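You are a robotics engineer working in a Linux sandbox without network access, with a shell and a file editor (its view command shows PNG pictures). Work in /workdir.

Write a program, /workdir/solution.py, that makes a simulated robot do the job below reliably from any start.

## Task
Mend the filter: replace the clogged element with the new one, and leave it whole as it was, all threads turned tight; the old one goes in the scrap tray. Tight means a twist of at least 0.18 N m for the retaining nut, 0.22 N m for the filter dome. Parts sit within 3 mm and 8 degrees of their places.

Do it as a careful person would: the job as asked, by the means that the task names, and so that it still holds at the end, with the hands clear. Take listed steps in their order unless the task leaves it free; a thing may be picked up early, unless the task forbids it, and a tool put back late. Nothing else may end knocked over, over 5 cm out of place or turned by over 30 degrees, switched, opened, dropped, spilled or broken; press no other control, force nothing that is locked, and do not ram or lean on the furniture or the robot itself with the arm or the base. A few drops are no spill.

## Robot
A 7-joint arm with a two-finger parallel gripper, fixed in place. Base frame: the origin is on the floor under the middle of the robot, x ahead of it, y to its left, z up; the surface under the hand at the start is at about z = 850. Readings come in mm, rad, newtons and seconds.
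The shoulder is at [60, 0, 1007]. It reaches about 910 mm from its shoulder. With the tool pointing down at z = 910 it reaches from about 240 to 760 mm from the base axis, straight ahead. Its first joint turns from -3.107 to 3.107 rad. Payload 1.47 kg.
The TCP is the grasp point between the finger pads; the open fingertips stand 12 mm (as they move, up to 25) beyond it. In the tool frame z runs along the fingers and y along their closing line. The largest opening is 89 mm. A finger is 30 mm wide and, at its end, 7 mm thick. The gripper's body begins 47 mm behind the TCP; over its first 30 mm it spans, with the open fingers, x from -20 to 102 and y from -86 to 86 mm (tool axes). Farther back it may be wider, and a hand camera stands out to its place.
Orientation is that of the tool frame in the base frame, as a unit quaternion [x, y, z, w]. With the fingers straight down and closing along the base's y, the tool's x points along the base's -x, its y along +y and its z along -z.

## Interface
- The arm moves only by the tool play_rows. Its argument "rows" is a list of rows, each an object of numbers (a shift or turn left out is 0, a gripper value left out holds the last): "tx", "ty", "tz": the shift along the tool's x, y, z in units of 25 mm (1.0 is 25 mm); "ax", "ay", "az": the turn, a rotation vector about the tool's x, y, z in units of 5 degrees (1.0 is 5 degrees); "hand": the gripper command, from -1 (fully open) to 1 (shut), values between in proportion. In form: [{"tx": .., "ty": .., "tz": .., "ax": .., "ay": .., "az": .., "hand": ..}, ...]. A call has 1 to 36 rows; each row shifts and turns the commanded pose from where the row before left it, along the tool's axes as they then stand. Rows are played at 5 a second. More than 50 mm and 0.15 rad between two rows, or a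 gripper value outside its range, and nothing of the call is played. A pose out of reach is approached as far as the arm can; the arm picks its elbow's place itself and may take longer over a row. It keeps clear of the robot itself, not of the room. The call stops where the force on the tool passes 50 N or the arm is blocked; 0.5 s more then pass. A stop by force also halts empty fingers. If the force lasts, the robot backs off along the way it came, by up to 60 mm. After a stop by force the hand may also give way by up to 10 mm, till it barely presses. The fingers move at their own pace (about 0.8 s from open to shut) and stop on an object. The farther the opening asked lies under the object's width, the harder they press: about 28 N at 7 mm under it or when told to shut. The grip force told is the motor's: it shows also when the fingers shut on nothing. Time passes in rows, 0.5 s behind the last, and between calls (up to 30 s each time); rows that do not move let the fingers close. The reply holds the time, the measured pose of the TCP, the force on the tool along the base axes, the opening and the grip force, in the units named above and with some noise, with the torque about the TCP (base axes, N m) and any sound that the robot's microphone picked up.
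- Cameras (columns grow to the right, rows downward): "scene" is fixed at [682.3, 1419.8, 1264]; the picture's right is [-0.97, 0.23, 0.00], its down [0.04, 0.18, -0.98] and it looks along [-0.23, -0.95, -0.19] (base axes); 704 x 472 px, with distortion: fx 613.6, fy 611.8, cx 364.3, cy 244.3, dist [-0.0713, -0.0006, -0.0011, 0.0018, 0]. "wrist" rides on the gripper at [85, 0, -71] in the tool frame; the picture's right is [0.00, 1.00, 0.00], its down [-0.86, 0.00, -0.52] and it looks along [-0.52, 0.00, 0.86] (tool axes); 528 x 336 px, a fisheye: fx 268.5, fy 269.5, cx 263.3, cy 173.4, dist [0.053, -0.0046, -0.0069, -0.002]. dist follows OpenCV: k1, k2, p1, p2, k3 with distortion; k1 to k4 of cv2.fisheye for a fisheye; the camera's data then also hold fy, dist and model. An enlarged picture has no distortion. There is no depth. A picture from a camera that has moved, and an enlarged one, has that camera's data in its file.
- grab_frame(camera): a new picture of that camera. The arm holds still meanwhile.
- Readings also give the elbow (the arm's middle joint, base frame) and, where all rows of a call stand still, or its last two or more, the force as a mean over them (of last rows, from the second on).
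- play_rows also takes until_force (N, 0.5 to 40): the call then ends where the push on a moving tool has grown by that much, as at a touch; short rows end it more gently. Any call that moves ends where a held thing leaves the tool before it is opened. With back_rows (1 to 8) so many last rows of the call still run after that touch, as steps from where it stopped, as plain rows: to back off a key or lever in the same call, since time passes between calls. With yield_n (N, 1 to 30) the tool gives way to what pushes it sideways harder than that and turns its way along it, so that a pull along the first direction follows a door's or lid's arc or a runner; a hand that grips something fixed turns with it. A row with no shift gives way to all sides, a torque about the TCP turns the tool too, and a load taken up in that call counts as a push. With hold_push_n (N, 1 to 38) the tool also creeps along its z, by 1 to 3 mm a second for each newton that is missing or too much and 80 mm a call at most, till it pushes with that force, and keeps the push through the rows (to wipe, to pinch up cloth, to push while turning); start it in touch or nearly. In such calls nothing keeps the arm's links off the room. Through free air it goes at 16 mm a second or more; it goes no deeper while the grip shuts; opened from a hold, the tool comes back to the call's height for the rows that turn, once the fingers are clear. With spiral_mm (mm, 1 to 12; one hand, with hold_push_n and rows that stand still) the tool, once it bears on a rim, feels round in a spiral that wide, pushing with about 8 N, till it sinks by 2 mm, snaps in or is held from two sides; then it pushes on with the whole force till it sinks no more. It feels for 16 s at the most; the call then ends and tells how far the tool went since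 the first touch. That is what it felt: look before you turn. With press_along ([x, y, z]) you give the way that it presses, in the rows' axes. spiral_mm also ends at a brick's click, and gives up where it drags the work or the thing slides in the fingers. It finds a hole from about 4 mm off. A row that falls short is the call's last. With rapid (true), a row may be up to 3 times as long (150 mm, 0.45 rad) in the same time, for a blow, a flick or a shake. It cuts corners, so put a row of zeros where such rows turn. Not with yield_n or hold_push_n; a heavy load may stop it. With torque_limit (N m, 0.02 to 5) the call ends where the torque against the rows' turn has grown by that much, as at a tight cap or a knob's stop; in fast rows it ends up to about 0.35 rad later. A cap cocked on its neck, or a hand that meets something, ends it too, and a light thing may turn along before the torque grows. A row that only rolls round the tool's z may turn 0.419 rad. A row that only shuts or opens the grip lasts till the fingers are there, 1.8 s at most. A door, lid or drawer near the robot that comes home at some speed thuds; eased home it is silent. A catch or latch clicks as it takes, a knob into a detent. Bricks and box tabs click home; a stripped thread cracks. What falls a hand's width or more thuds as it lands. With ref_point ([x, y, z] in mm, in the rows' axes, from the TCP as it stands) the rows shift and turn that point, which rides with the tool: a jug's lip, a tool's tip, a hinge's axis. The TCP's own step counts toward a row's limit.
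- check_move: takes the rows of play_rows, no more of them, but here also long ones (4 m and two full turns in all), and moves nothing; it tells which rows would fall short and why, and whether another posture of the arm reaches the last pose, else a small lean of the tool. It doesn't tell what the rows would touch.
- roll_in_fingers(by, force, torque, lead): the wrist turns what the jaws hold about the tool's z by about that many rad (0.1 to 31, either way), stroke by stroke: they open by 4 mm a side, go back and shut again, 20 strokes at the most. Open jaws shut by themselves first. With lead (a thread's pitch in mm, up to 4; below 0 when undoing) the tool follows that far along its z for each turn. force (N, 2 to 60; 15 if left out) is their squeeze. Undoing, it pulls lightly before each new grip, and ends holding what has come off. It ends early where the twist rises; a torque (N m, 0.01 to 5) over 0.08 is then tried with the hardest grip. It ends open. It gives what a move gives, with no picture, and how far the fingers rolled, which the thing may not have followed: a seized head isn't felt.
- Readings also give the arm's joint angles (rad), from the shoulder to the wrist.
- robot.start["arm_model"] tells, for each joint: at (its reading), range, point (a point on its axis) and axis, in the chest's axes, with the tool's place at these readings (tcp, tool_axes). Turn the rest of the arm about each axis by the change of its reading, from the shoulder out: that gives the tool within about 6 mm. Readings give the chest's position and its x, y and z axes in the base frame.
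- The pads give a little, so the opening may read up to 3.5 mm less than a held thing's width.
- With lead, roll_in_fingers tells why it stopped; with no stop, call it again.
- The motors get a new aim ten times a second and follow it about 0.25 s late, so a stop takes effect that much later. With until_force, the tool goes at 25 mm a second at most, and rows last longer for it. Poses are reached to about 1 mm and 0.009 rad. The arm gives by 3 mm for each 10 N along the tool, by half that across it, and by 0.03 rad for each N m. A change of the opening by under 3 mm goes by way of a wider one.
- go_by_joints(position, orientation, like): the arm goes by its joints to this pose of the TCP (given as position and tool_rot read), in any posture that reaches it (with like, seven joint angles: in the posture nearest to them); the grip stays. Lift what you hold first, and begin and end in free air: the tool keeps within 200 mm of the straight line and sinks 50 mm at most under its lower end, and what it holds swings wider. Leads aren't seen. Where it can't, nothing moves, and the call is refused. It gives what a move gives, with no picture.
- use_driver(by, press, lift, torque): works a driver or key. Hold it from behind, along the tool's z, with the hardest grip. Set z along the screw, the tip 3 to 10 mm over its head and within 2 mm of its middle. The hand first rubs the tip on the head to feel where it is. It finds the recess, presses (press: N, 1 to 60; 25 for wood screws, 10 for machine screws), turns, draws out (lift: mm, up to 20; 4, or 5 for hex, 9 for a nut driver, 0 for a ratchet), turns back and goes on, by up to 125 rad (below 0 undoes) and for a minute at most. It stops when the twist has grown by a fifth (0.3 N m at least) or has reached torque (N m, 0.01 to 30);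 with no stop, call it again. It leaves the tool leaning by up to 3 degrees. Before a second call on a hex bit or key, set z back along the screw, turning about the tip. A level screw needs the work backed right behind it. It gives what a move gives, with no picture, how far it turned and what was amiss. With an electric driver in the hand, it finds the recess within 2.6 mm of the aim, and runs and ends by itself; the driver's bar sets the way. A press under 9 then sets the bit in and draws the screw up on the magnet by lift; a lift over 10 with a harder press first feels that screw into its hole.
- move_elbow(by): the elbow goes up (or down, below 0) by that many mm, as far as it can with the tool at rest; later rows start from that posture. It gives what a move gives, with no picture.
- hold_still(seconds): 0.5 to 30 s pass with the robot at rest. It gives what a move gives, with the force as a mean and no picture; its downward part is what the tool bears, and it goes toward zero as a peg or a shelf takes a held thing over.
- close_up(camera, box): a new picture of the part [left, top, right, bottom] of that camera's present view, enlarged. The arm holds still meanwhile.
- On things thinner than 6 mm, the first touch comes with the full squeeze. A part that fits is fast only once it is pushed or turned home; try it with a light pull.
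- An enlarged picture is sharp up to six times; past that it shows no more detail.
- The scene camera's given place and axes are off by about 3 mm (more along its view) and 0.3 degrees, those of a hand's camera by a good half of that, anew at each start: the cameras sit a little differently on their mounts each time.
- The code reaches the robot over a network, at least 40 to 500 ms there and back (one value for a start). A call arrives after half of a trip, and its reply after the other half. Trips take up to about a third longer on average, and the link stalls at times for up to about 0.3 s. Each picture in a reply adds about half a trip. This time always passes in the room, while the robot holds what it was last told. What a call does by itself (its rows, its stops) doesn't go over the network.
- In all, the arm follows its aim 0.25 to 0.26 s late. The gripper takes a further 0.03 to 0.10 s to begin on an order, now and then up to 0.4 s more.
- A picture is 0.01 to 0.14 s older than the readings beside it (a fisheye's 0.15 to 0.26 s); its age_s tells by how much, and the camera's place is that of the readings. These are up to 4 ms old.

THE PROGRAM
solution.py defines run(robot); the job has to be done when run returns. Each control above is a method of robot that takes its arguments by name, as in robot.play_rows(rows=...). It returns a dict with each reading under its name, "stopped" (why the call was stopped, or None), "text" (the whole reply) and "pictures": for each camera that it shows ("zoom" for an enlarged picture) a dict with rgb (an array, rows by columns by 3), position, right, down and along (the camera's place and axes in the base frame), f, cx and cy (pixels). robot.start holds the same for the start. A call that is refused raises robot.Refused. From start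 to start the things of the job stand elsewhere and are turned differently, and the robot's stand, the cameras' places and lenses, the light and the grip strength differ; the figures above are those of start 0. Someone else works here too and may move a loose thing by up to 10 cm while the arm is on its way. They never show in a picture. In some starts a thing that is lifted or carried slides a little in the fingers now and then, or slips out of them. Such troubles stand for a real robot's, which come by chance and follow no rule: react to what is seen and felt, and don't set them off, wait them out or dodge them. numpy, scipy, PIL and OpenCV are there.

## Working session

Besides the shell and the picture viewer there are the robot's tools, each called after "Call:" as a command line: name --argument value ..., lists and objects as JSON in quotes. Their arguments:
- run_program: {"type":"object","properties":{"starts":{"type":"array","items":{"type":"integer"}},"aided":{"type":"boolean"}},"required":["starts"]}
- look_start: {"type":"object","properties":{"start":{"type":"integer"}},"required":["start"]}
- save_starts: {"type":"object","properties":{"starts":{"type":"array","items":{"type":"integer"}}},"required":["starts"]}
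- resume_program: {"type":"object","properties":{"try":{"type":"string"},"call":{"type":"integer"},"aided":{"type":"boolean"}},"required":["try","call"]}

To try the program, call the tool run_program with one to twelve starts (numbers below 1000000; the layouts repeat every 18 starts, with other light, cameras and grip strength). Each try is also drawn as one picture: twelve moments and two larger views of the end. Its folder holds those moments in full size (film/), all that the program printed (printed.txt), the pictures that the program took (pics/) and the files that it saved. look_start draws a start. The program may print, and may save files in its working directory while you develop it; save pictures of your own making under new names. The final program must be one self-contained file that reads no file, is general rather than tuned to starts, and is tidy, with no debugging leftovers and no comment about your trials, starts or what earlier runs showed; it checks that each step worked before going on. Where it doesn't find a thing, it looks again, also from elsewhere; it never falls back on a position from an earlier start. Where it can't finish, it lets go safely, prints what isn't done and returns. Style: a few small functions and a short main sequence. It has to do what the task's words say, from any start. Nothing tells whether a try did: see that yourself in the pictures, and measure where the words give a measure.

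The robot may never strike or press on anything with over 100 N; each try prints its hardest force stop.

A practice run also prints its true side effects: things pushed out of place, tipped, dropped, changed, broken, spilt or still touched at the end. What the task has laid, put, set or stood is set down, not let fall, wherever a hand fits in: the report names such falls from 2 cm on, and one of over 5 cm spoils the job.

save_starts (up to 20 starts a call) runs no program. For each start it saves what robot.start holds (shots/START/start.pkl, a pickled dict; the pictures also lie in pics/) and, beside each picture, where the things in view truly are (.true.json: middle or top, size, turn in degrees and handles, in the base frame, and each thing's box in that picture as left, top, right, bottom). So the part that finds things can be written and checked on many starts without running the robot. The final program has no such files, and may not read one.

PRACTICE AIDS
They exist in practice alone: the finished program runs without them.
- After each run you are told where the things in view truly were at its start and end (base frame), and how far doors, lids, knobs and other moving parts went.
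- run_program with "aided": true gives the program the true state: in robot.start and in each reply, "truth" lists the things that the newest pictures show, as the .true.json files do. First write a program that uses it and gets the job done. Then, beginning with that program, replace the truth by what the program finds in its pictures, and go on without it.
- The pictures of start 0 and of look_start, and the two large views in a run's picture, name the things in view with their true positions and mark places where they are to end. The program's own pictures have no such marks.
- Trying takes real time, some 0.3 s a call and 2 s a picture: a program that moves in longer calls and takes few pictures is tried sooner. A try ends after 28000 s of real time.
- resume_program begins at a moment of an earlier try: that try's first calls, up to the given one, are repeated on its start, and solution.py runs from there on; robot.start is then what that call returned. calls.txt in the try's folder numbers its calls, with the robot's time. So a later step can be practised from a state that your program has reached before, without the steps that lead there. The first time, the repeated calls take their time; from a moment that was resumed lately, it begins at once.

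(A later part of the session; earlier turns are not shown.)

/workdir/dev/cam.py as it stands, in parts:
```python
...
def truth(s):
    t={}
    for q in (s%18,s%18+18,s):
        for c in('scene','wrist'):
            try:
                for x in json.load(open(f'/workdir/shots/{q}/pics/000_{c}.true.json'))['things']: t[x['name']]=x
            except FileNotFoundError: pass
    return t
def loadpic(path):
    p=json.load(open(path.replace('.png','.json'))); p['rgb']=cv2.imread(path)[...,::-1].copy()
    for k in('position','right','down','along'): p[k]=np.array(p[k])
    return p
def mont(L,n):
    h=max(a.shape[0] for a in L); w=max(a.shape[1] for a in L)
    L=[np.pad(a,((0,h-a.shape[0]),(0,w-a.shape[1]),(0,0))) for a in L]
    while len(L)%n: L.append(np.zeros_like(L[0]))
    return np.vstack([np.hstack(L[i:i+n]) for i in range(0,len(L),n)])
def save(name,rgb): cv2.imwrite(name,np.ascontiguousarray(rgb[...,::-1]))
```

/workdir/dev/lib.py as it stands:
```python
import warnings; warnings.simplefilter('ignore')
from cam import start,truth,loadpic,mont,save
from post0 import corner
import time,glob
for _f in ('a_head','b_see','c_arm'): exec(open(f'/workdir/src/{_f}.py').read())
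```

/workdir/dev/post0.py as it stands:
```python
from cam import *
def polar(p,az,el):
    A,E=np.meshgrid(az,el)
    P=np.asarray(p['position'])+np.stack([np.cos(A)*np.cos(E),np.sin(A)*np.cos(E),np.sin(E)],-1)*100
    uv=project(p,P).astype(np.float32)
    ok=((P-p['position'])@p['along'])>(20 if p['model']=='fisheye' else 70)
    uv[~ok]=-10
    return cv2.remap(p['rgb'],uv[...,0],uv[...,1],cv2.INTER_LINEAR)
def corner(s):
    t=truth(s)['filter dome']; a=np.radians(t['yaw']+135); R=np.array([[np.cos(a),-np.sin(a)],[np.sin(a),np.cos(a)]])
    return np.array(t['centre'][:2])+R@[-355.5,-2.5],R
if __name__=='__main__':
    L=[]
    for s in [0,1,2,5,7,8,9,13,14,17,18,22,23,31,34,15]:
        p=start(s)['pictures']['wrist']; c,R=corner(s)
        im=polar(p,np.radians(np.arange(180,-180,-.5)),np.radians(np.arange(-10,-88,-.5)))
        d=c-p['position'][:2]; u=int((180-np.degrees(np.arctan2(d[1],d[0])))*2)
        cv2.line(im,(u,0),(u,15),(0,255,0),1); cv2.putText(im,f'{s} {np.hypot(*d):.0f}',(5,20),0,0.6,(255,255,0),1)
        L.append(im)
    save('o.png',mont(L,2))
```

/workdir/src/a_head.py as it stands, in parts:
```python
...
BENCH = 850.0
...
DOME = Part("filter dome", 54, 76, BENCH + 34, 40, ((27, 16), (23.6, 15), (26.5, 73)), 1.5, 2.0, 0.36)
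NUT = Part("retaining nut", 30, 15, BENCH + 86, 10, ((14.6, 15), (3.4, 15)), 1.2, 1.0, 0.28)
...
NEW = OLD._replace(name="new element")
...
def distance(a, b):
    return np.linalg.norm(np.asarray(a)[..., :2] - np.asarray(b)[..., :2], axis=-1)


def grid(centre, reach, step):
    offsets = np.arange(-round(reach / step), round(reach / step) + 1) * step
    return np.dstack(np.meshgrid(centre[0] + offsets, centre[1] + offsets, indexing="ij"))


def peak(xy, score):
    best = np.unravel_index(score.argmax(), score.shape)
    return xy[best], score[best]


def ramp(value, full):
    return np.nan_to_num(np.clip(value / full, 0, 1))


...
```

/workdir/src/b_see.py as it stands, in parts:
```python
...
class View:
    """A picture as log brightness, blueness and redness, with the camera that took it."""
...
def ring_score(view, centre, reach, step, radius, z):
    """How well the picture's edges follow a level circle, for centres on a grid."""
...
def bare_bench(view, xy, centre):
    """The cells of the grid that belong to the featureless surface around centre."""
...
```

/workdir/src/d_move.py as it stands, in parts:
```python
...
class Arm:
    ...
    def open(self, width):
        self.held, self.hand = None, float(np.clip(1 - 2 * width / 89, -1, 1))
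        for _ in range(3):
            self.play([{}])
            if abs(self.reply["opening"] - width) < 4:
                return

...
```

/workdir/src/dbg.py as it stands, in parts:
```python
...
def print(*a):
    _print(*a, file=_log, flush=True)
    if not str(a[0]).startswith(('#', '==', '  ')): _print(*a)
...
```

```bash
cd /workdir/runs; grep -n -A22 '== park' 019_start0/log.txt | cut -c1-170 | head -24; echo; grep -E '^(==|  |the )' 019_start9/log.txt | cut -c1-150 | sed -n '14,140p'; cd ../dev; python - <<'E'
from lib import *
fs=sorted(glob.glob('../runs/019_start0/pics/*wrist.png'))[-4:]+sorted(glob.glob('../runs/019_start5/pics/*wrist.png'))[-4:]
save('o.png',mont([loadpic(f)['rgb'] for f in fs],4))
E
```

```text
84:== park filter dome
85-== free_spot
86-  -> free_spot [369.34 355.04]
87-#59 go_b0  t115.6 [457.0, 347.1, 1024.7] y177 l[ 28 -81] F[-0.3, 0.9, -0.7] T-0.02 o52.9 g27.4 j7 -2.21 sw -0.17 room 125 
88-      TRUTH filter dome [457.0, 346.0, 1006.0] tilt 5
89-#60 go_b0  t117.8 [369.7, 355.1, 1018.1] y161 l[-3 -4] F[0.5, -0.4, -0.7] T0.02 o52.9 g27.3 j7 -1.71 sw -0.38 room 104 
90-      TRUTH filter dome [369.0, 355.0, 1000.0] tilt 0
91-#61 grab_frame
92-== free_spot
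93-  -> free_spot [594.34 315.04]
94-#62 go_b0  t121.5 [557.1, 310.9, 1035.9] y141 l[ 30 -13] F[0.5, 1.0, -0.1] T-0.02 o52.9 g27.5 j7 -1.72 sw -0.33 room 199 
95-      TRUTH filter dome [557.0, 311.0, 1018.0] tilt 2
96-#63 go_b0  t123.3 [594.2, 315.3, 1017.3] y121 l[ 0 -4] F[-1.0, -0.2, -1.5] T-0.03 o52.9 g27.6 j7 -1.57 sw 0.00 room 146 
97-      TRUTH filter dome [594.0, 316.0, 999.0] tilt 0
98-#64 grab_frame
99-== free_spot
100-  -> free_spot [511.84 240.04]
101-#65 go_b0  t125.8 [511.8, 240.0, 1018.1] y141 l[-3  3] F[-0.5, 0.4, -0.5] T0.0 o52.9 g27.8 j7 -1.97 sw -0.00 room 165 
102-      TRUTH filter dome [512.0, 240.0, 1000.0] tilt 0
103-#66 grab_frame
104-== free_spot
105-  -> free_spot [566.84 420.04]
106-#67 go_b0  t128.8 [567.1, 420.7, 1018.9] y152 l[2 1] F[-0.5, 0.8, -1.4] T0.01 o52.9 g27.8 j7 -1.96 sw -0.02 room 108 

  -> fit_rings retaining nut foot [425.4 325.9 936. ] d [-3.6 -1.8] fit 0.49
  -> fit_rings retaining nut foot [425.4 325.9 936. ] d [ 0.  -2.6] fit 0.47
  -> fit_rings retaining nut foot [425.4 325.9 936. ] d [0.4 1.4] fit 0.45
  residuals [-0.03 -0.12 -0.04 -0.39  0.13 -0.24 -0.38  0.23  0.22  0.1  -0.2   0.08  0.16  0.16]
  -> calibrate [423.93 325.22] MOUNT [0.221, -2.025, 2.89, -0.00442, -0.00123, 0.00059]
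== survey
  -> fit_tray [303.93 407.22]
  -> survey {'new element': array([383.93, 482.72])}
== unscrew filter dome
      TRUTH filter dome [425.0, 325.0, 939.0] tilt 0
  -> unscrew filter dome None
      TRUTH filter dome [424.0, 325.0, 999.0] tilt 0
== park filter dome
== free_spot
  -> free_spot [523.93 405.22]
      TRUTH filter dome [525.0, 405.0, 1000.0] tilt 0
== set_down filter dome
      TRUTH filter dome [525.0, 405.0, 904.0] tilt 0
      TRUTH filter dome [524.0, 405.0, 888.0] tilt 0
  -> set_down filter dome True
  -> park filter dome None
== unscrew retaining nut
      TRUTH retaining nut [424.0, 325.0, 961.0] tilt 0
  -> unscrew retaining nut None
== park retaining nut
== free_spot
  -> free_spot [326.43 257.72]
      TRUTH retaining nut [326.0, 258.0, 968.0] tilt 0
== set_down retaining nut
      TRUTH retaining nut [334.0, 264.0, 857.0] tilt 0
the retaining nut slipped out
== fetch retaining nut
== survey
  -> fit_tray [303.93 407.22]
  -> survey {'new element': array([383.93, 480.22]), 'filter dome': None, 'retaining nut': array([331.43, 262.72])}
  -> fit_rings retaining nut foot [331.43 262.72 850.  ] d [2.4 0.8] fit 0.91
== pick retaining nut
  -> pick retaining nut True
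  -> fetch retaining nut True
== park retaining nut
== free_spot
  -> free_spot [543.93 327.72]
      TRUTH retaining nut [335.0, 266.0, 970.0] tilt 0
      TRUTH retaining nut [544.0, 327.0, 970.0] tilt 0
== free_spot
  -> free_spot [366.43 225.22]
      TRUTH retaining nut [367.0, 224.0, 970.0] tilt 0
== free_spot
  -> free_spot [458.93 440.22]
      TRUTH retaining nut [459.0, 439.0, 968.0] tilt 0
== set_down retaining nut
      TRUTH retaining nut [460.0, 439.0, 872.0] tilt 0
      TRUTH retaining nut [460.0, 439.0, 858.0] tilt 0
  -> set_down retaining nut True
  -> park retaining nut None
      TRUTH clogged element [424.0, 325.0, 981.0] tilt 0
== scrap clogged element
      TRUTH clogged element [303.0, 407.0, 981.0] tilt 0
  -> fit_tray [303.93 411.22]
== set_down clogged element
      TRUTH clogged element [304.0, 412.0, 888.0] tilt 0
      TRUTH clogged element [305.0, 411.0, 874.0] tilt 0
  -> set_down clogged element True
  -> scrap clogged element None
== fetch new element
  -> fit_rings new element foot [383.93 480.22 850.  ] d [-1.6  4.2] fit 0.78
== pick new element
  -> pick new element True
  -> fetch new element True
== put_on new element
      TRUTH new element [383.0, 485.0, 982.0] tilt 0
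      TRUTH new element [425.0, 327.0, 982.0] tilt 0
== slid new element
  -> fit_rings new element foot [423.87 326.02 962.  ] d [0.2 1. ] fit 0.46
  -> slid new element False
      TRUTH new element [424.0, 326.0, 916.0] tilt 0
  -> put_on new element True
== sits new element
  -> fit_rings new element foot [423.93 325.22 896.  ] d [-0.2 -0.2] fit 0.71
  -> sits new element True
== fetch retaining nut
  -> fit_rings retaining nut foot [458.93 440.22 850.  ] d [ 1.  -1.4] fit 0.91
== pick retaining nut
  -> pick retaining nut False
  -> fit_rings retaining nut foot [458.93 440.22 850.  ] d [ 1.  -0.8] fit 0.83
== pick retaining nut
  -> pick retaining nut True
  -> fetch retaining nut True
== put_on retaining nut
      TRUTH retaining nut [460.0, 439.0, 970.0] tilt 0
      TRUTH retaining nut [424.0, 325.0, 968.0] tilt 0
== slid retaining nut
  -> fit_rings retaining nut foot [423.63 325.07 961.4 ] d [-0.6  0.4] fit 0.71
  -> slid retaining nut False
      TRUTH retaining nut [424.0, 325.0, 949.0] tilt 0
  -> put_on retaining nut True
== screw_on retaining nut
== tighten retaining nut
  -> tighten retaining nut True
  -> screw_on retaining nut None
== sits retaining nut
  -> fit_rings retaining nut foot [423.93 325.22 936.  ] d [-0.2  0. ] fit 0.80
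  -> sits retaining nut True
== fetch filter dome
== survey
  -> fit_tray [303.93 407.22]
  -> survey {'filter dome': None}
  -> fetch filter dome False
== unscrew filter dome
the fingers missed the filter dome
== fetch filter dome
== survey
  -> fit_tray [303.93 407.22]
  -> survey {'filter dome': None}
  -> fetch filter dome False
== unscrew filter dome
the fingers missed the filter dome
== fetch filter dome
== survey
  -> fit_tray [303.93 407.22]
  -> survey {'filter dome': None}
  -> fetch filter dome False
== unscrew filter dome
the fingers missed the filter dome
== fetch filter dome
== survey
  -> fit_tray [303.93 407.22]
```

View /workdir/dev/o.png

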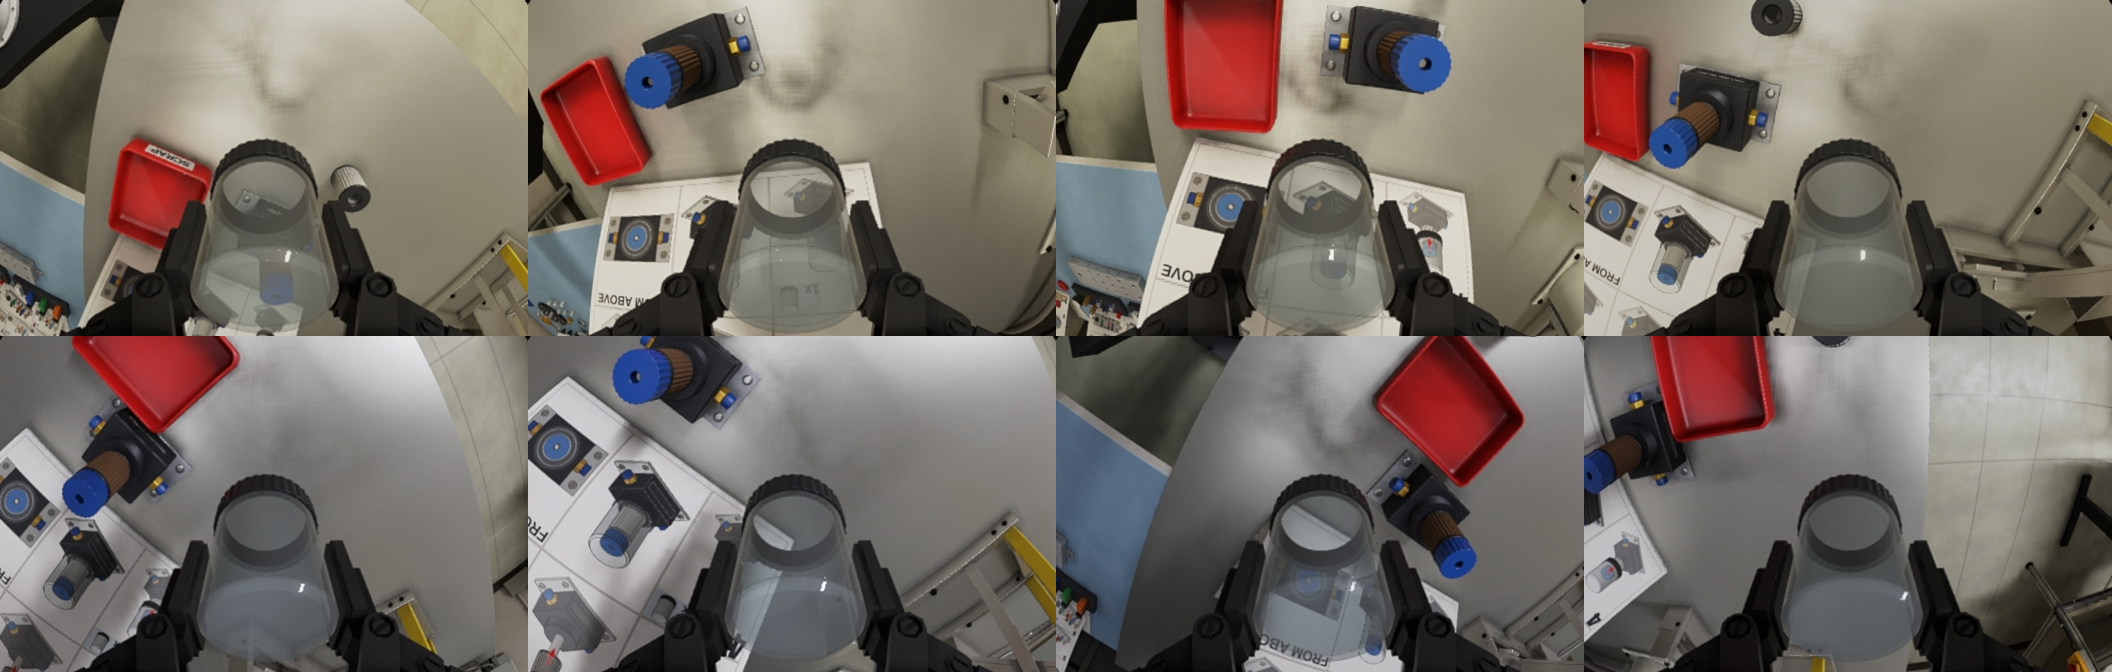

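```bash
cd /workdir/runs; grep -n -B3 -A12 '== pick retaining nut' 019_start9/log.txt | cut -c1-220 | sed -n '18,48p'; grep -A12 '== set_down retaining' 019_start9/log.txt | head -7| cut -c1-250; grep -A200 '== put_on retaining' 019_start9/log.txt | grep -v TRUTH | cut -c1-200 | sed -n '1,16p;38,75p'; cd ../dev; python - <<'E'
from lib import *
fs=sorted(glob.glob('../runs/019_start9/pics/*wrist.png'))[-4:]
save('o.png',mont([cv2.resize(loadpic(f)['rgb'],None,fx=1.7,fy=1.7,interpolation=cv2.INTER_CUBIC) for f in fs],2))
E
```

```text
298-#204 go_b0  t410.8 [458.8, 440.2, 990.9] y26 l[-2  2] F[0.3, 0.2, -0.6] T-0.01 o53.5 g0.0 j7 0.39 sw -0.01 room 151 
299-#205 close_up
300-  -> fit_rings retaining nut foot [458.93 440.22 850.  ] d [ 1.  -1.4] fit 0.91
301:== pick retaining nut
302-#206 play21 {'until_force': 4} t416.1 [459.8, 438.3, 894.9] y25 l[ 1 -4] F[-0.6, 0.7, -0.8] T0.01 o53.5 g0.0 j7 0.40 sw -0.01 room 152 
303-#207 play6 {'until_force': 4} t418.2 [460.2, 438.6, 878.9] y25 l[ 7 -3] F[-0.2, 0.1, 0.1] T0.03 o53.5 g0.0 j7 0.41 sw -0.01 room 150 stopped in row 6: the force on the tool changed by as much as was asked; the comman
304-#208 play2 {'until_force': 4} t419.5 [460.0, 439.6, 879.2] y25 l[8 2] F[-0.3, -0.7, 0.2] T0.01 o53.5 g0.1 j7 0.40 sw -0.01 room 151 stopped in row 2: the force on the tool changed by as much as was asked; the command
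305-#209 play2 {'until_force': 4} t420.8 [460.0, 439.6, 878.9] y25 l[ 2 -2] F[0.1, -0.3, 0.0] T-0.03 o53.5 g0.0 j7 0.40 sw -0.01 room 151 stopped in row 2: the force on the tool changed by as much as was asked; the comma
306-#210 play10  t424.3 [459.6, 440.2, 1002.0] y25 l[2 0] F[-0.2, -0.6, 0.4] T-0.01 o53.5 g0.0 j7 0.40 sw -0.01 room 153 
307-  -> pick retaining nut False
308-#211 go_b0  t427.0 [459.4, 440.0, 991.3] y115 l[1 2] F[0.1, -0.6, 0.6] T0.01 o53.5 g0.1 j7 -1.16 sw -0.04 room 157 
309-#212 close_up
310-  -> fit_rings retaining nut foot [458.93 440.22 850.  ] d [ 1.  -0.8] fit 0.83
311:== pick retaining nut
312-#213 play21 {'until_force': 4} t432.4 [458.6, 440.3, 894.7] y116 l[-1  3] F[0.0, -0.6, 0.4] T0.01 o53.5 g0.1 j7 -1.17 sw -0.02 room 153 
313-#214 play2  t433.5 [460.0, 439.9, 895.0] y116 l[-1  3] F[0.2, -0.6, -0.3] T0.01 o53.5 g0.1 j7 -1.17 sw -0.02 room 154 
314-#215 play6 {'until_force': 4} t435.4 [460.1, 438.4, 875.9] y115 l[-3 -5] F[0.3, 0.4, 0.1] T-0.01 o53.5 g0.1 j7 -1.16 sw -0.02 room 152 
315-#216 play2  t436.6 [460.0, 439.8, 876.1] y115 l[-1  3] F[-0.2, 0.0, -0.6] T-0.01 o53.5 g0.0 j7 -1.16 sw -0.02 room 153 
316-#217 play1  t437.9 [460.0, 439.7, 876.1] y115 l[7 0] F[0.03, -0.14, 0.03] T0.01 o30.5 g27.8 j7 -1.16 sw -0.02 room 152 
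317-  -> pick retaining nut True
318-  -> fetch retaining nut True
319-== put_on retaining nut
320-#218 play9  t440.6 [459.9, 440.0, 988.3] y115 l[7 0] F[1.0, -0.3, 0.2] T0.02 o30.5 g27.9 j7 -1.16 sw -0.03 room 154 
321-      TRUTH retaining nut [460.0, 439.0, 970.0] tilt 0
322-#219 go_b0  t442.7 [423.5, 325.2, 987.5] y168 l[ 0 -4] F[0.2, 0.5, -0.2] T0.0 o30.5 g27.8 j7 -2.20 sw -0.00 room 174 
323-      TRUTH retaining nut [424.0, 325.0, 968.0] tilt 0
== set_down retaining nut
#131 play21 {'until_force': 4} t268.8 [326.5, 257.5, 912.1] y179 l[4 2] F[-0.1, 0.1, 0.1] T0.0 o0.0 g20.4 j7 -2.36 sw 0.00 room 140 stopped in row 17: the held thing left the tool; the commanded pose is now the measured one
      TRUTH retaining nut [334.0, 264.0, 857.0] tilt 0
the retaining nut slipped out
#132 play1  t270.4 [326.6, 257.6, 912.1] y179 l[4 2] F[0.13, 0.12, -0.1] T-0.01 o53.6 g0.0 j7 -2.36 sw 0.00 room 140 
== fetch retaining nut
== survey
== put_on retaining nut
#218 play9  t440.6 [459.9, 440.0, 988.3] y115 l[7 0] F[1.0, -0.3, 0.2] T0.02 o30.5 g27.9 j7 -1.16 sw -0.03 room 154 
#219 go_b0  t442.7 [423.5, 325.2, 987.5] y168 l[ 0 -4] F[0.2, 0.5, -0.2] T0.0 o30.5 g27.8 j7 -2.20 sw -0.00 room 174 
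== slid retaining nut
#220 close_up
  -> fit_rings retaining nut foot [423.63 325.07 961.4 ] d [-0.6  0.4] fit 0.71
  -> slid retaining nut False
#221 play2  t444.2 [424.0, 325.6, 976.1] y168 l[2 4] F[0.5, -0.1, 0.3] T-0.02 o30.5 g27.6 j7 -2.20 sw -0.00 room 175 
#222 play2  t445.3 [423.6, 324.7, 976.4] y168 l[-2 -4] F[0.0, -0.6, 0.2] T0.01 o30.5 g28.2 j7 -2.20 sw -0.00 room 174 
#223 play2  t446.5 [424.2, 325.4, 976.4] y168 l[2 4] F[0.1, 0.3, -0.8] T0.02 o30.5 g28.2 j7 -2.20 sw -0.00 room 175 
#224 play2  t447.6 [424.0, 325.4, 975.3] y168 l[-2 -4] F[-0.7, 0.1, -0.6] T0.02 o30.5 g27.9 j7 -2.19 sw -0.00 room 174 
#225 play2  t448.7 [423.9, 325.2, 976.8] y168 l[3 6] F[0.4, -0.2, -0.3] T0.0 o30.5 g28.4 j7 -2.20 sw -0.00 room 175 
#226 play11 {'until_force': 4} t450.6 [423.6, 325.4, 969.0] y168 l[3 6] F[-0.5, 0.8, 0.7] T0.02 o30.5 g28.1 j7 -2.20 sw -0.00 room 175 stopped in row 6: the force on the tool changed by as much as was
#227 play7 {'until_force': 4} t452.0 [423.6, 325.5, 969.0] y168 l[2 2] F[-0.2, 0.5, 0.6] T-0.02 o30.5 g28.0 j7 -2.20 sw -0.00 room 175 stopped in row 3: the force on the tool changed by as much as was
  -> put_on retaining nut True
== screw_on retaining nut
#249 play1  t507.6 [424.4, 325.3, 964.7] y167 l[6 1] F[0.09, 0.59, 0.0] T0.0 o30.2 g28.4 j7 -2.17 sw -0.03 room 179 
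#250 play21 {'torque_limit': 0.2} t512.5 [424.3, 325.3, 964.1] y-103 l[ 0 -3] F[-0.6, -0.6, 1.7] T-0.03 o30.2 g27.8 j7 2.54 sw -0.02 room 178 
#251 play1  t513.6 [424.1, 325.3, 963.2] y-103 l[ 0 -3] F[0.01, 0.36, 0.35] T-0.01 o41.5 g0.0 j7 2.54 sw -0.02 room 178 
#252 play13  t517.0 [424.3, 324.7, 964.4] y168 l[ 1 -6] F[-0.4, 1.1, -0.2] T-0.02 o41.5 g0.0 j7 -2.18 sw -0.03 room 181 
#253 play1  t518.3 [424.4, 325.0, 964.4] y168 l[ 2 -4] F[0.31, 0.14, 0.06] T0.02 o30.3 g27.9 j7 -2.18 sw -0.03 room 180 
#254 play21 {'torque_limit': 0.2} t523.3 [424.2, 325.4, 963.7] y-102 l[2 1] F[2.5, 0.9, 1.7] T0.02 o30.3 g28.2 j7 2.53 sw -0.02 room 178 
#255 play1  t524.5 [424.0, 325.0, 962.1] y-102 l[0 3] F[0.36, 0.77, 0.67] T0.01 o41.8 g0.0 j7 2.53 sw -0.02 room 178 
#256 play13  t527.8 [424.0, 324.7, 962.4] y168 l[ 6 -1] F[0.1, -0.4, 0.0] T-0.04 o41.8 g0.0 j7 -2.17 sw -0.03 room 180 
#257 play2  t528.9 [424.1, 325.6, 963.8] y168 l[-4  4] F[0.6, -0.4, -1.6] T-0.03 o41.8 g0.1 j7 -2.17 sw -0.03 room 181 
#258 play1  t530.3 [423.9, 325.2, 963.8] y168 l[-2  2] F[-0.26, -0.45, 0.3] T0.03 o30.6 g28.1 j7 -2.17 sw -0.03 room 181 
#259 play21 {'torque_limit': 0.2} t535.2 [423.9, 325.0, 963.2] y-103 l[ 1 -2] F[2.3, -1.3, 3.0] T0.08 o30.6 g27.9 j7 2.54 sw -0.02 room 178 
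#260 play1  t536.3 [424.2, 324.8, 962.1] y-102 l[-6  1] F[0.57, -0.48, 0.28] T0.0 o41.5 g0.0 j7 2.52 sw -0.02 room 179 
#261 play13  t539.6 [424.0, 325.7, 962.5] y168 l[ 2 -2] F[-0.1, 0.0, -1.1] T-0.04 o41.5 g0.0 j7 -2.17 sw -0.03 room 181 
#262 play1  t541.0 [423.9, 325.5, 962.6] y167 l[ 2 -2] F[-0.09, -0.27, 0.24] T0.04 o30.3 g28.2 j7 -2.17 sw -0.03 room 181 
#263 play21 {'torque_limit': 0.2} t542.3 [424.4, 325.4, 962.5] y158 l[ 4 -3] F[1.9, 1.4, -0.6] T-0.09 o30.3 g27.9 j7 -1.99 sw -0.03 room 180 stopped in row 4: the torque grew by the amount asked; the 
== tighten retaining nut
#264 play2  t543.4 [424.4, 325.4, 962.4] y157 l[ 1 -4] F[-0.4, -1.3, 0.1] T0.15 o30.3 g27.8 j7 -1.97 sw -0.03 room 181 
#265 play2  t544.6 [424.3, 325.4, 962.4] y155 l[ 3 -3] F[0.7, 0.2, 0.3] T0.21 o30.3 g28.2 j7 -1.94 sw -0.03 room 180 
#266 play2  t545.7 [424.3, 325.4, 962.4] y152 l[ 1 -2] F[-0.4, -0.9, 0.3] T0.23 o30.3 g28.1 j7 -1.90 sw -0.03 room 180 
#267 play2  t546.8 [424.2, 325.4, 962.4] y151 l[ 4 -1] F[-2.1, -1.4, 0.7] T0.23 o30.3 g27.5 j7 -1.87 sw -0.03 room 181 
#268 play2  t547.9 [424.1, 325.4, 962.4] y149 l[ 5 -4] F[0.3, 1.6, 0.0] T0.38 o30.3 g28.0 j7 -1.84 sw -0.03 room 180 
#269 play2  t549.1 [424.1, 325.5, 962.3] y147 l[ 3 -3] F[-0.9, 0.2, -0.3] T0.32 o30.3 g27.9 j7 -1.80 sw -0.03 room 180 
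  -> tighten retaining nut True
  -> screw_on retaining nut None
#270 play1  t550.2 [424.1, 325.5, 962.3] y146 l[ 3 -3] F[0.02, -0.26, -0.13] T-0.01 o45.6 g0.1 j7 -1.79 sw -0.03 room 180 
#271 play4  t551.7 [423.7, 325.3, 982.7] y146 l[ 6 -2] F[-0.5, 0.1, -0.5] T0.02 o45.6 g0.1 j7 -1.80 sw -0.02 room 179 
#272 play3  t553.1 [423.5, 325.2, 1002.4] y146 l[ 3 -3] F[1.1, 0.4, -0.3] T-0.01 o45.6 g0.0 j7 -1.80 sw -0.02 room 177 
== sits retaining nut
#273 go_b0  t554.5 [423.5, 325.1, 1012.7] y154 l[-4  1] F[-0.1, -0.5, -0.1] T0.05 o45.6 g0.0 j7 -1.96 sw -0.02 room 178 
#274 close_up
  -> fit_rings retaining nut foot [423.93 325.22 936.  ] d [-0.2  0. ] fit 0.80
  -> sits retaining nut True
== fetch filter dome
== survey
#275 go_b0  t556.3 [423.5, 325.2, 1076.3] y168 l[4 2] F[0.3, -0.4, -0.9] T0.03 o45.6 g0.1 j7 -2.19 sw -0.02 room 177 
#276 grab_frame
#277 go_b0  t559.2 [423.9, 325.5, 1075.4] y85 l[ 0 -3] F[0.0, 0.3, -0.1] T0.01 o45.6 g0.1 j7 -0.74 sw -0.02 room 177 
#278 grab_frame
```

View /workdir/dev/o.png

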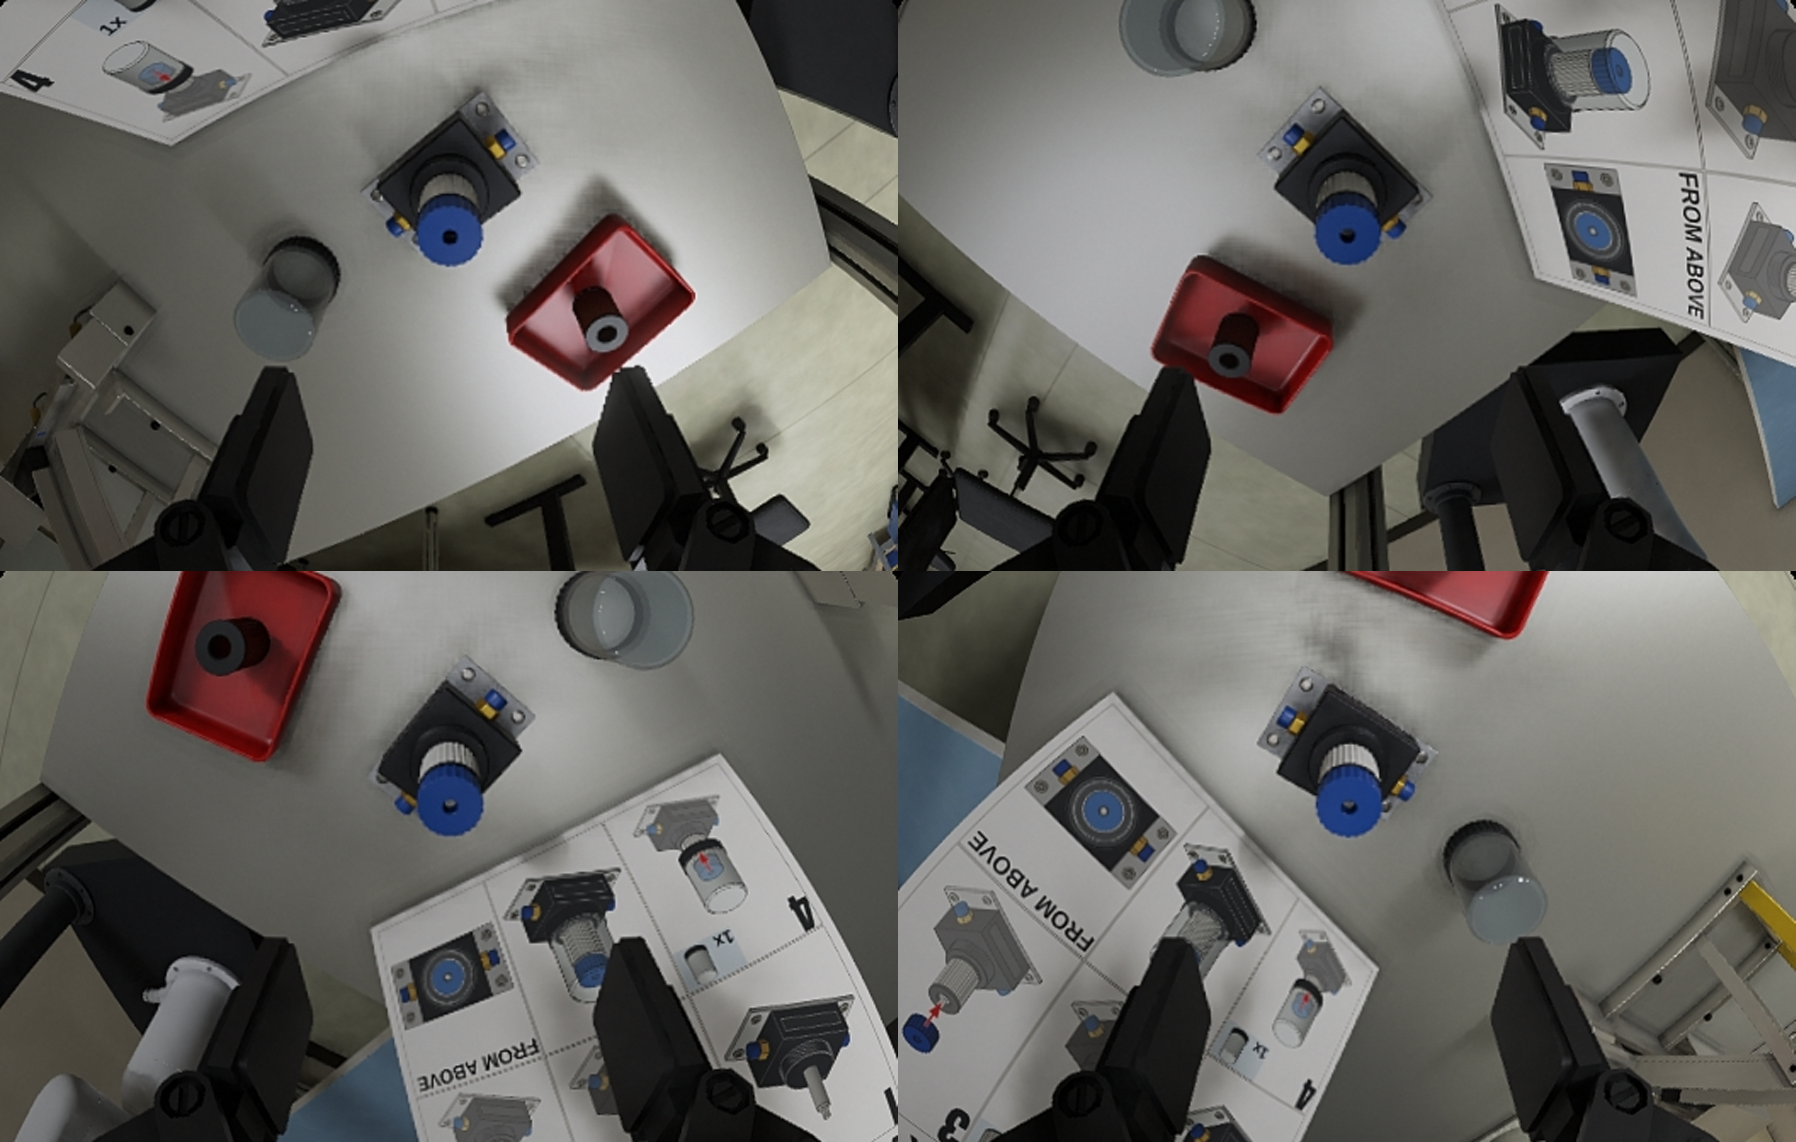

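```bash
cd /workdir/dev; cat > sv2.py <<'E'
from lib import *
import sys,re
def surveys(d):
    """all surveys of a run: axis, views, true places"""
    L=open(d+'/log.txt').read().split('\n'); s=int(d.split('start')[1])
    T={k:(np.array(v['centre']),0) for k,v in truth(s%72 if s<72 else s%18).items() if 'centre' in v}
    out=[]; cur=None; ax=None
    for l in L:
        m=re.match(r'\s+TRUTH (.*) \[(.*)\] tilt (\d+)',l)
        if m: T[m[1]]=(np.array(m[2].split(','),float),int(m[3]))
        m=re.search(r'calibrate \[(.*?)\]',l)
        if m: ax=np.array(m[1].split(),float)
        if l.startswith('== survey'): cur=[]
        m=re.match(r'#(\d+) grab_frame',l)
        if m and cur is not None: cur.append(int(m[1]))
        if l.startswith('  -> survey'):
            out.append((ax,[View(loadpic(f'{d}/pics/{n:03d}_wrist.png')) for n in cur],dict(T))); cur=None
    return out
E
cat > e2.py <<'E'
from sv2 import *
for d in sys.argv[1:]:
  for ax,V,T in surveys('../runs/'+d)[:3]:
    xy=grid(ax,330,1.0); t0=time.time()
    B=np.any([bare_bench(v,grid(ax,330,2.5),ax) for v in V],0)
    on=cv2.resize(ramp(cv2.blur(B.astype(np.float32),(41,41)),0.5),xy.shape[:2])*(distance(xy,ax)>48)
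    for p in (DOME,NUT,NEW):
        S=[np.mean([ring_score(v,ax,330,1.0,r,BENCH+h) for r,h in p.rings],0) for v in V]
        votes=sum(cv2.dilate(np.clip(x,0,1),np.ones((3,3))) for x in S)*on
        t=T[p.name][0]; i=np.unravel_index((votes*(distance(xy,t)<10)).argmax(),votes.shape)
        f=votes*(distance(xy,t)>25)
        print(d,p.name,t,'true %.2f'%votes[i],[round(float(cv2.dilate(x,np.ones((3,3)))[i]),2) for x in S],'false %.2f'%f.max(),peak(xy,f)[0].round(),'%.1fs'%(time.time()-t0))
E
python e2.py 019_start9 019_start0 019_start5 017_start14 017_start23 017_start51 017_start8
```

```text
Traceback (most recent call last):
  File "/workdir/dev/e2.py", line 3, in <module>
    for ax,V,T in surveys('../runs/'+d)[:3]:
                  ~~~~~~~^^^^^^^^^^^^^^
  File "/workdir/dev/sv2.py", line 17, in surveys
    out.append((ax,[View(loadpic(f'{d}/pics/{n:03d}_wrist.png')) for n in cur],dict(T))); cur=None
                         ~~~~~~~^^^^^^^^^^^^^^^^^^^^^^^^^^^^^^^
  File "/workdir/dev/cam.py", line 45, in loadpic
    p=json.load(open(path.replace('.png','.json'))); p['rgb']=cv2.imread(path)[...,::-1].copy()
                ~~~~^^^^^^^^^^^^^^^^^^^^^^^^^^^^^^
FileNotFoundError: [Errno 2] No such file or directory: '../runs/019_start9/pics/025_wrist.json'
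```

```bash
cd /workdir/dev; ls ../runs/019_start9/pics | head -40 | tr '\n' ' '; grep -n 'grab_frame\|close_up' ../runs/019_start9/log.txt | head -14 | tr '\n' ' '; head -12 ../runs/019_start9/calls.txt | cut -c1-150
```

```text
000_scene.json 000_scene.png 000_wrist.json 000_wrist.png 004_wrist.json 004_wrist.png 010_zoom.json 010_zoom.png 014_zoom.json 014_zoom.png 016_zoom.json 016_zoom.png 019_zoom.json 019_zoom.png 021_zoom.json 021_zoom.png 023_zoom.json 023_zoom.png 026_zoom.json 026_zoom.png 029_zoom.json 029_zoom.png 031_wrist.json 031_wrist.png 033_wrist.json 033_wrist.png 036_wrist.json 036_wrist.png 038_wrist.json 038_wrist.png 081_wrist.json 081_wrist.png 161_wrist.json 161_wrist.png 166_wrist.json 166_wrist.png 168_wrist.json 168_wrist.png 171_wrist.json 171_wrist.png 8:#3 grab_frame 15:#8 close_up 20:#11 close_up 23:#13 close_up 26:#15 close_up 29:#17 close_up 32:#19 close_up 35:#21 close_up 38:#23 close_up 44:#25 grab_frame 46:#27 grab_frame 48:#29 grab_frame 50:#31 grab_frame 92:#63 grab_frame 1 1.7 s play_rows
2 7.0 s go_by_joints
3 7.2 s grab_frame
4 10.1 s go_by_joints
5 11.1 s go_by_joints
6 16.0 s go_by_joints
7 18.6 s go_by_joints
8 18.9 s close_up
9 20.8 s play_rows
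10 22.7 s go_by_joints
11 22.9 s close_up
12 26.4 s go_by_joints
```

```bash
cd /workdir/dev; python - <<'E'
s=open('sv2.py').read()
s=s.replace("out=[]; cur=None; ax=None","out=[]; cur=None; ax=None; fs=iter(sorted(glob.glob(d+'/pics/*wrist.png'),key=lambda f:int(f.split('/')[-1].split('_')[0]))[1:])")
s=s.replace("        if m and cur is not None: cur.append(int(m[1]))","        if m:\n            f=next(fs)\n            if cur is not None: cur.append(f)")
s=s.replace("loadpic(f'{d}/pics/{n:03d}_wrist.png')","loadpic(n)")
open('sv2.py','w').write(s)
E
python e2.py 019_start9 019_start0 019_start5 017_start14 017_start23 017_start51 017_start8
```

```text
019_start9 filter dome [424. 325. 922.] true 0.00 [-0.0, 0.03, 0.02, 0.0] false 0.34 [395. 444.] 3.4s
019_start9 retaining nut [424. 325. 943.] true 0.00 [0.0, 0.05, 0.06, -0.0] false 0.64 [373. 507.] 5.4s
019_start9 new element [383. 485. 870.] true 1.98 [0.65, 0.0, 0.66, 0.67] false 0.44 [370. 165.] 6.7s
019_start9 filter dome [524. 405. 888.] true 1.33 [0.33, 0.37, 0.32, 0.38] false 0.56 [340. 256.] 2.4s
019_start9 retaining nut [334. 264. 857.] true 2.95 [0.73, 0.72, 0.73, 0.78] false 0.77 [611. 653.] 3.9s
019_start9 new element [383. 485. 870.] true 2.01 [0.66, 0.0, 0.66, 0.69] false 0.92 [343. 268.] 5.2s
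019_start9 filter dome [524. 405. 888.] true 1.33 [0.35, 0.36, 0.31, 0.37] false 0.45 [343. 431.] 2.2s
019_start9 retaining nut [424. 325. 949.] true 0.00 [0.0, 0.04, 0.02, 0.0] false 0.72 [611. 652.] 3.6s
019_start9 new element [424. 326. 916.] true 0.00 [-0.0, 0.06, 0.01, 0.0] false 0.51 [358. 426.] 5.0s
019_start0 filter dome [495. 325. 922.] true 0.00 [0.0, -0.01, -0.0, 0.0] false 0.47 [454. 411.] 2.5s
019_start0 retaining nut [495. 325. 943.] true 0.00 [-0.0, 0.03, 0.04, 0.0] false 1.03 [457. 418.] 4.1s
019_start0 new element [459. 417. 870.] true 2.58 [0.59, 0.69, 0.65, 0.65] false 0.50 [404. 276.] 5.8s
019_start5 filter dome [424. 325. 922.] true 0.00 [0.0, 0.03, 0.07, 0.0] false 0.43 [237. 372.] 2.9s
019_start5 retaining nut [424. 325. 943.] true 0.00 [0.0, 0.08, 0.01, 0.0] false 0.80 [338. 407.] 4.5s
019_start5 new element [244. 415. 870.] true 1.90 [0.0, 0.64, 0.62, 0.64] false 0.60 [340. 400.] 6.0s
017_start14 filter dome [523. 283. 922.] true 0.01 [-0.0, 0.0, 0.11, -0.0] false 0.39 [589. 192.] 3.8s
017_start14 retaining nut [523. 283. 943.] true 0.01 [0.0, -0.05, 0.05, -0.0] false 0.75 [472.  31.] 4.9s
017_start14 new element [476.  56. 870.] true 1.78 [0.55, 0.55, 0.67, 0.0] false 0.48 [574. 193.] 6.1s
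017_start23 filter dome [424. 325. 922.] true 0.00 [0.0, 0.01, -0.01, 0.0] false 0.41 [240. 373.] 2.6s
017_start23 retaining nut [424. 325. 943.] true 0.00 [0.0, -0.05, 0.01, 0.0] false 0.69 [255. 412.] 4.1s
017_start23 new element [244. 415. 870.] true 1.87 [0.0, 0.63, 0.62, 0.62] false 0.53 [324. 296.] 5.3s
017_start51 filter dome [566. 325. 922.] true 0.00 [0.0, 0.09, -0.03, 0.0] false 0.39 [477. 262.] 2.2s
017_start51 retaining nut [566. 325. 943.] true 0.00 [0.0, 0.0, 0.05, 0.0] false 0.73 [461. 454.] 3.3s
017_start51 new element [455. 461. 870.] true 1.30 [0.0, 0.65, 0.5, 0.15] false 0.85 [479. 277.] 4.5s
017_start8 filter dome [460. 431. 922.] true 0.00 [-0.0, -0.01, 0.02, 0.0] false 0.44 [368. 558.] 2.4s
017_start8 retaining nut [460. 431. 943.] true 0.00 [0.0, 0.04, 0.04, 0.0] false 0.73 [385. 518.] 3.9s
017_start8 new element [383. 603. 870.] true 1.89 [0.72, 0.0, 0.59, 0.58] false 0.56 [390. 515.] 5.2s
```

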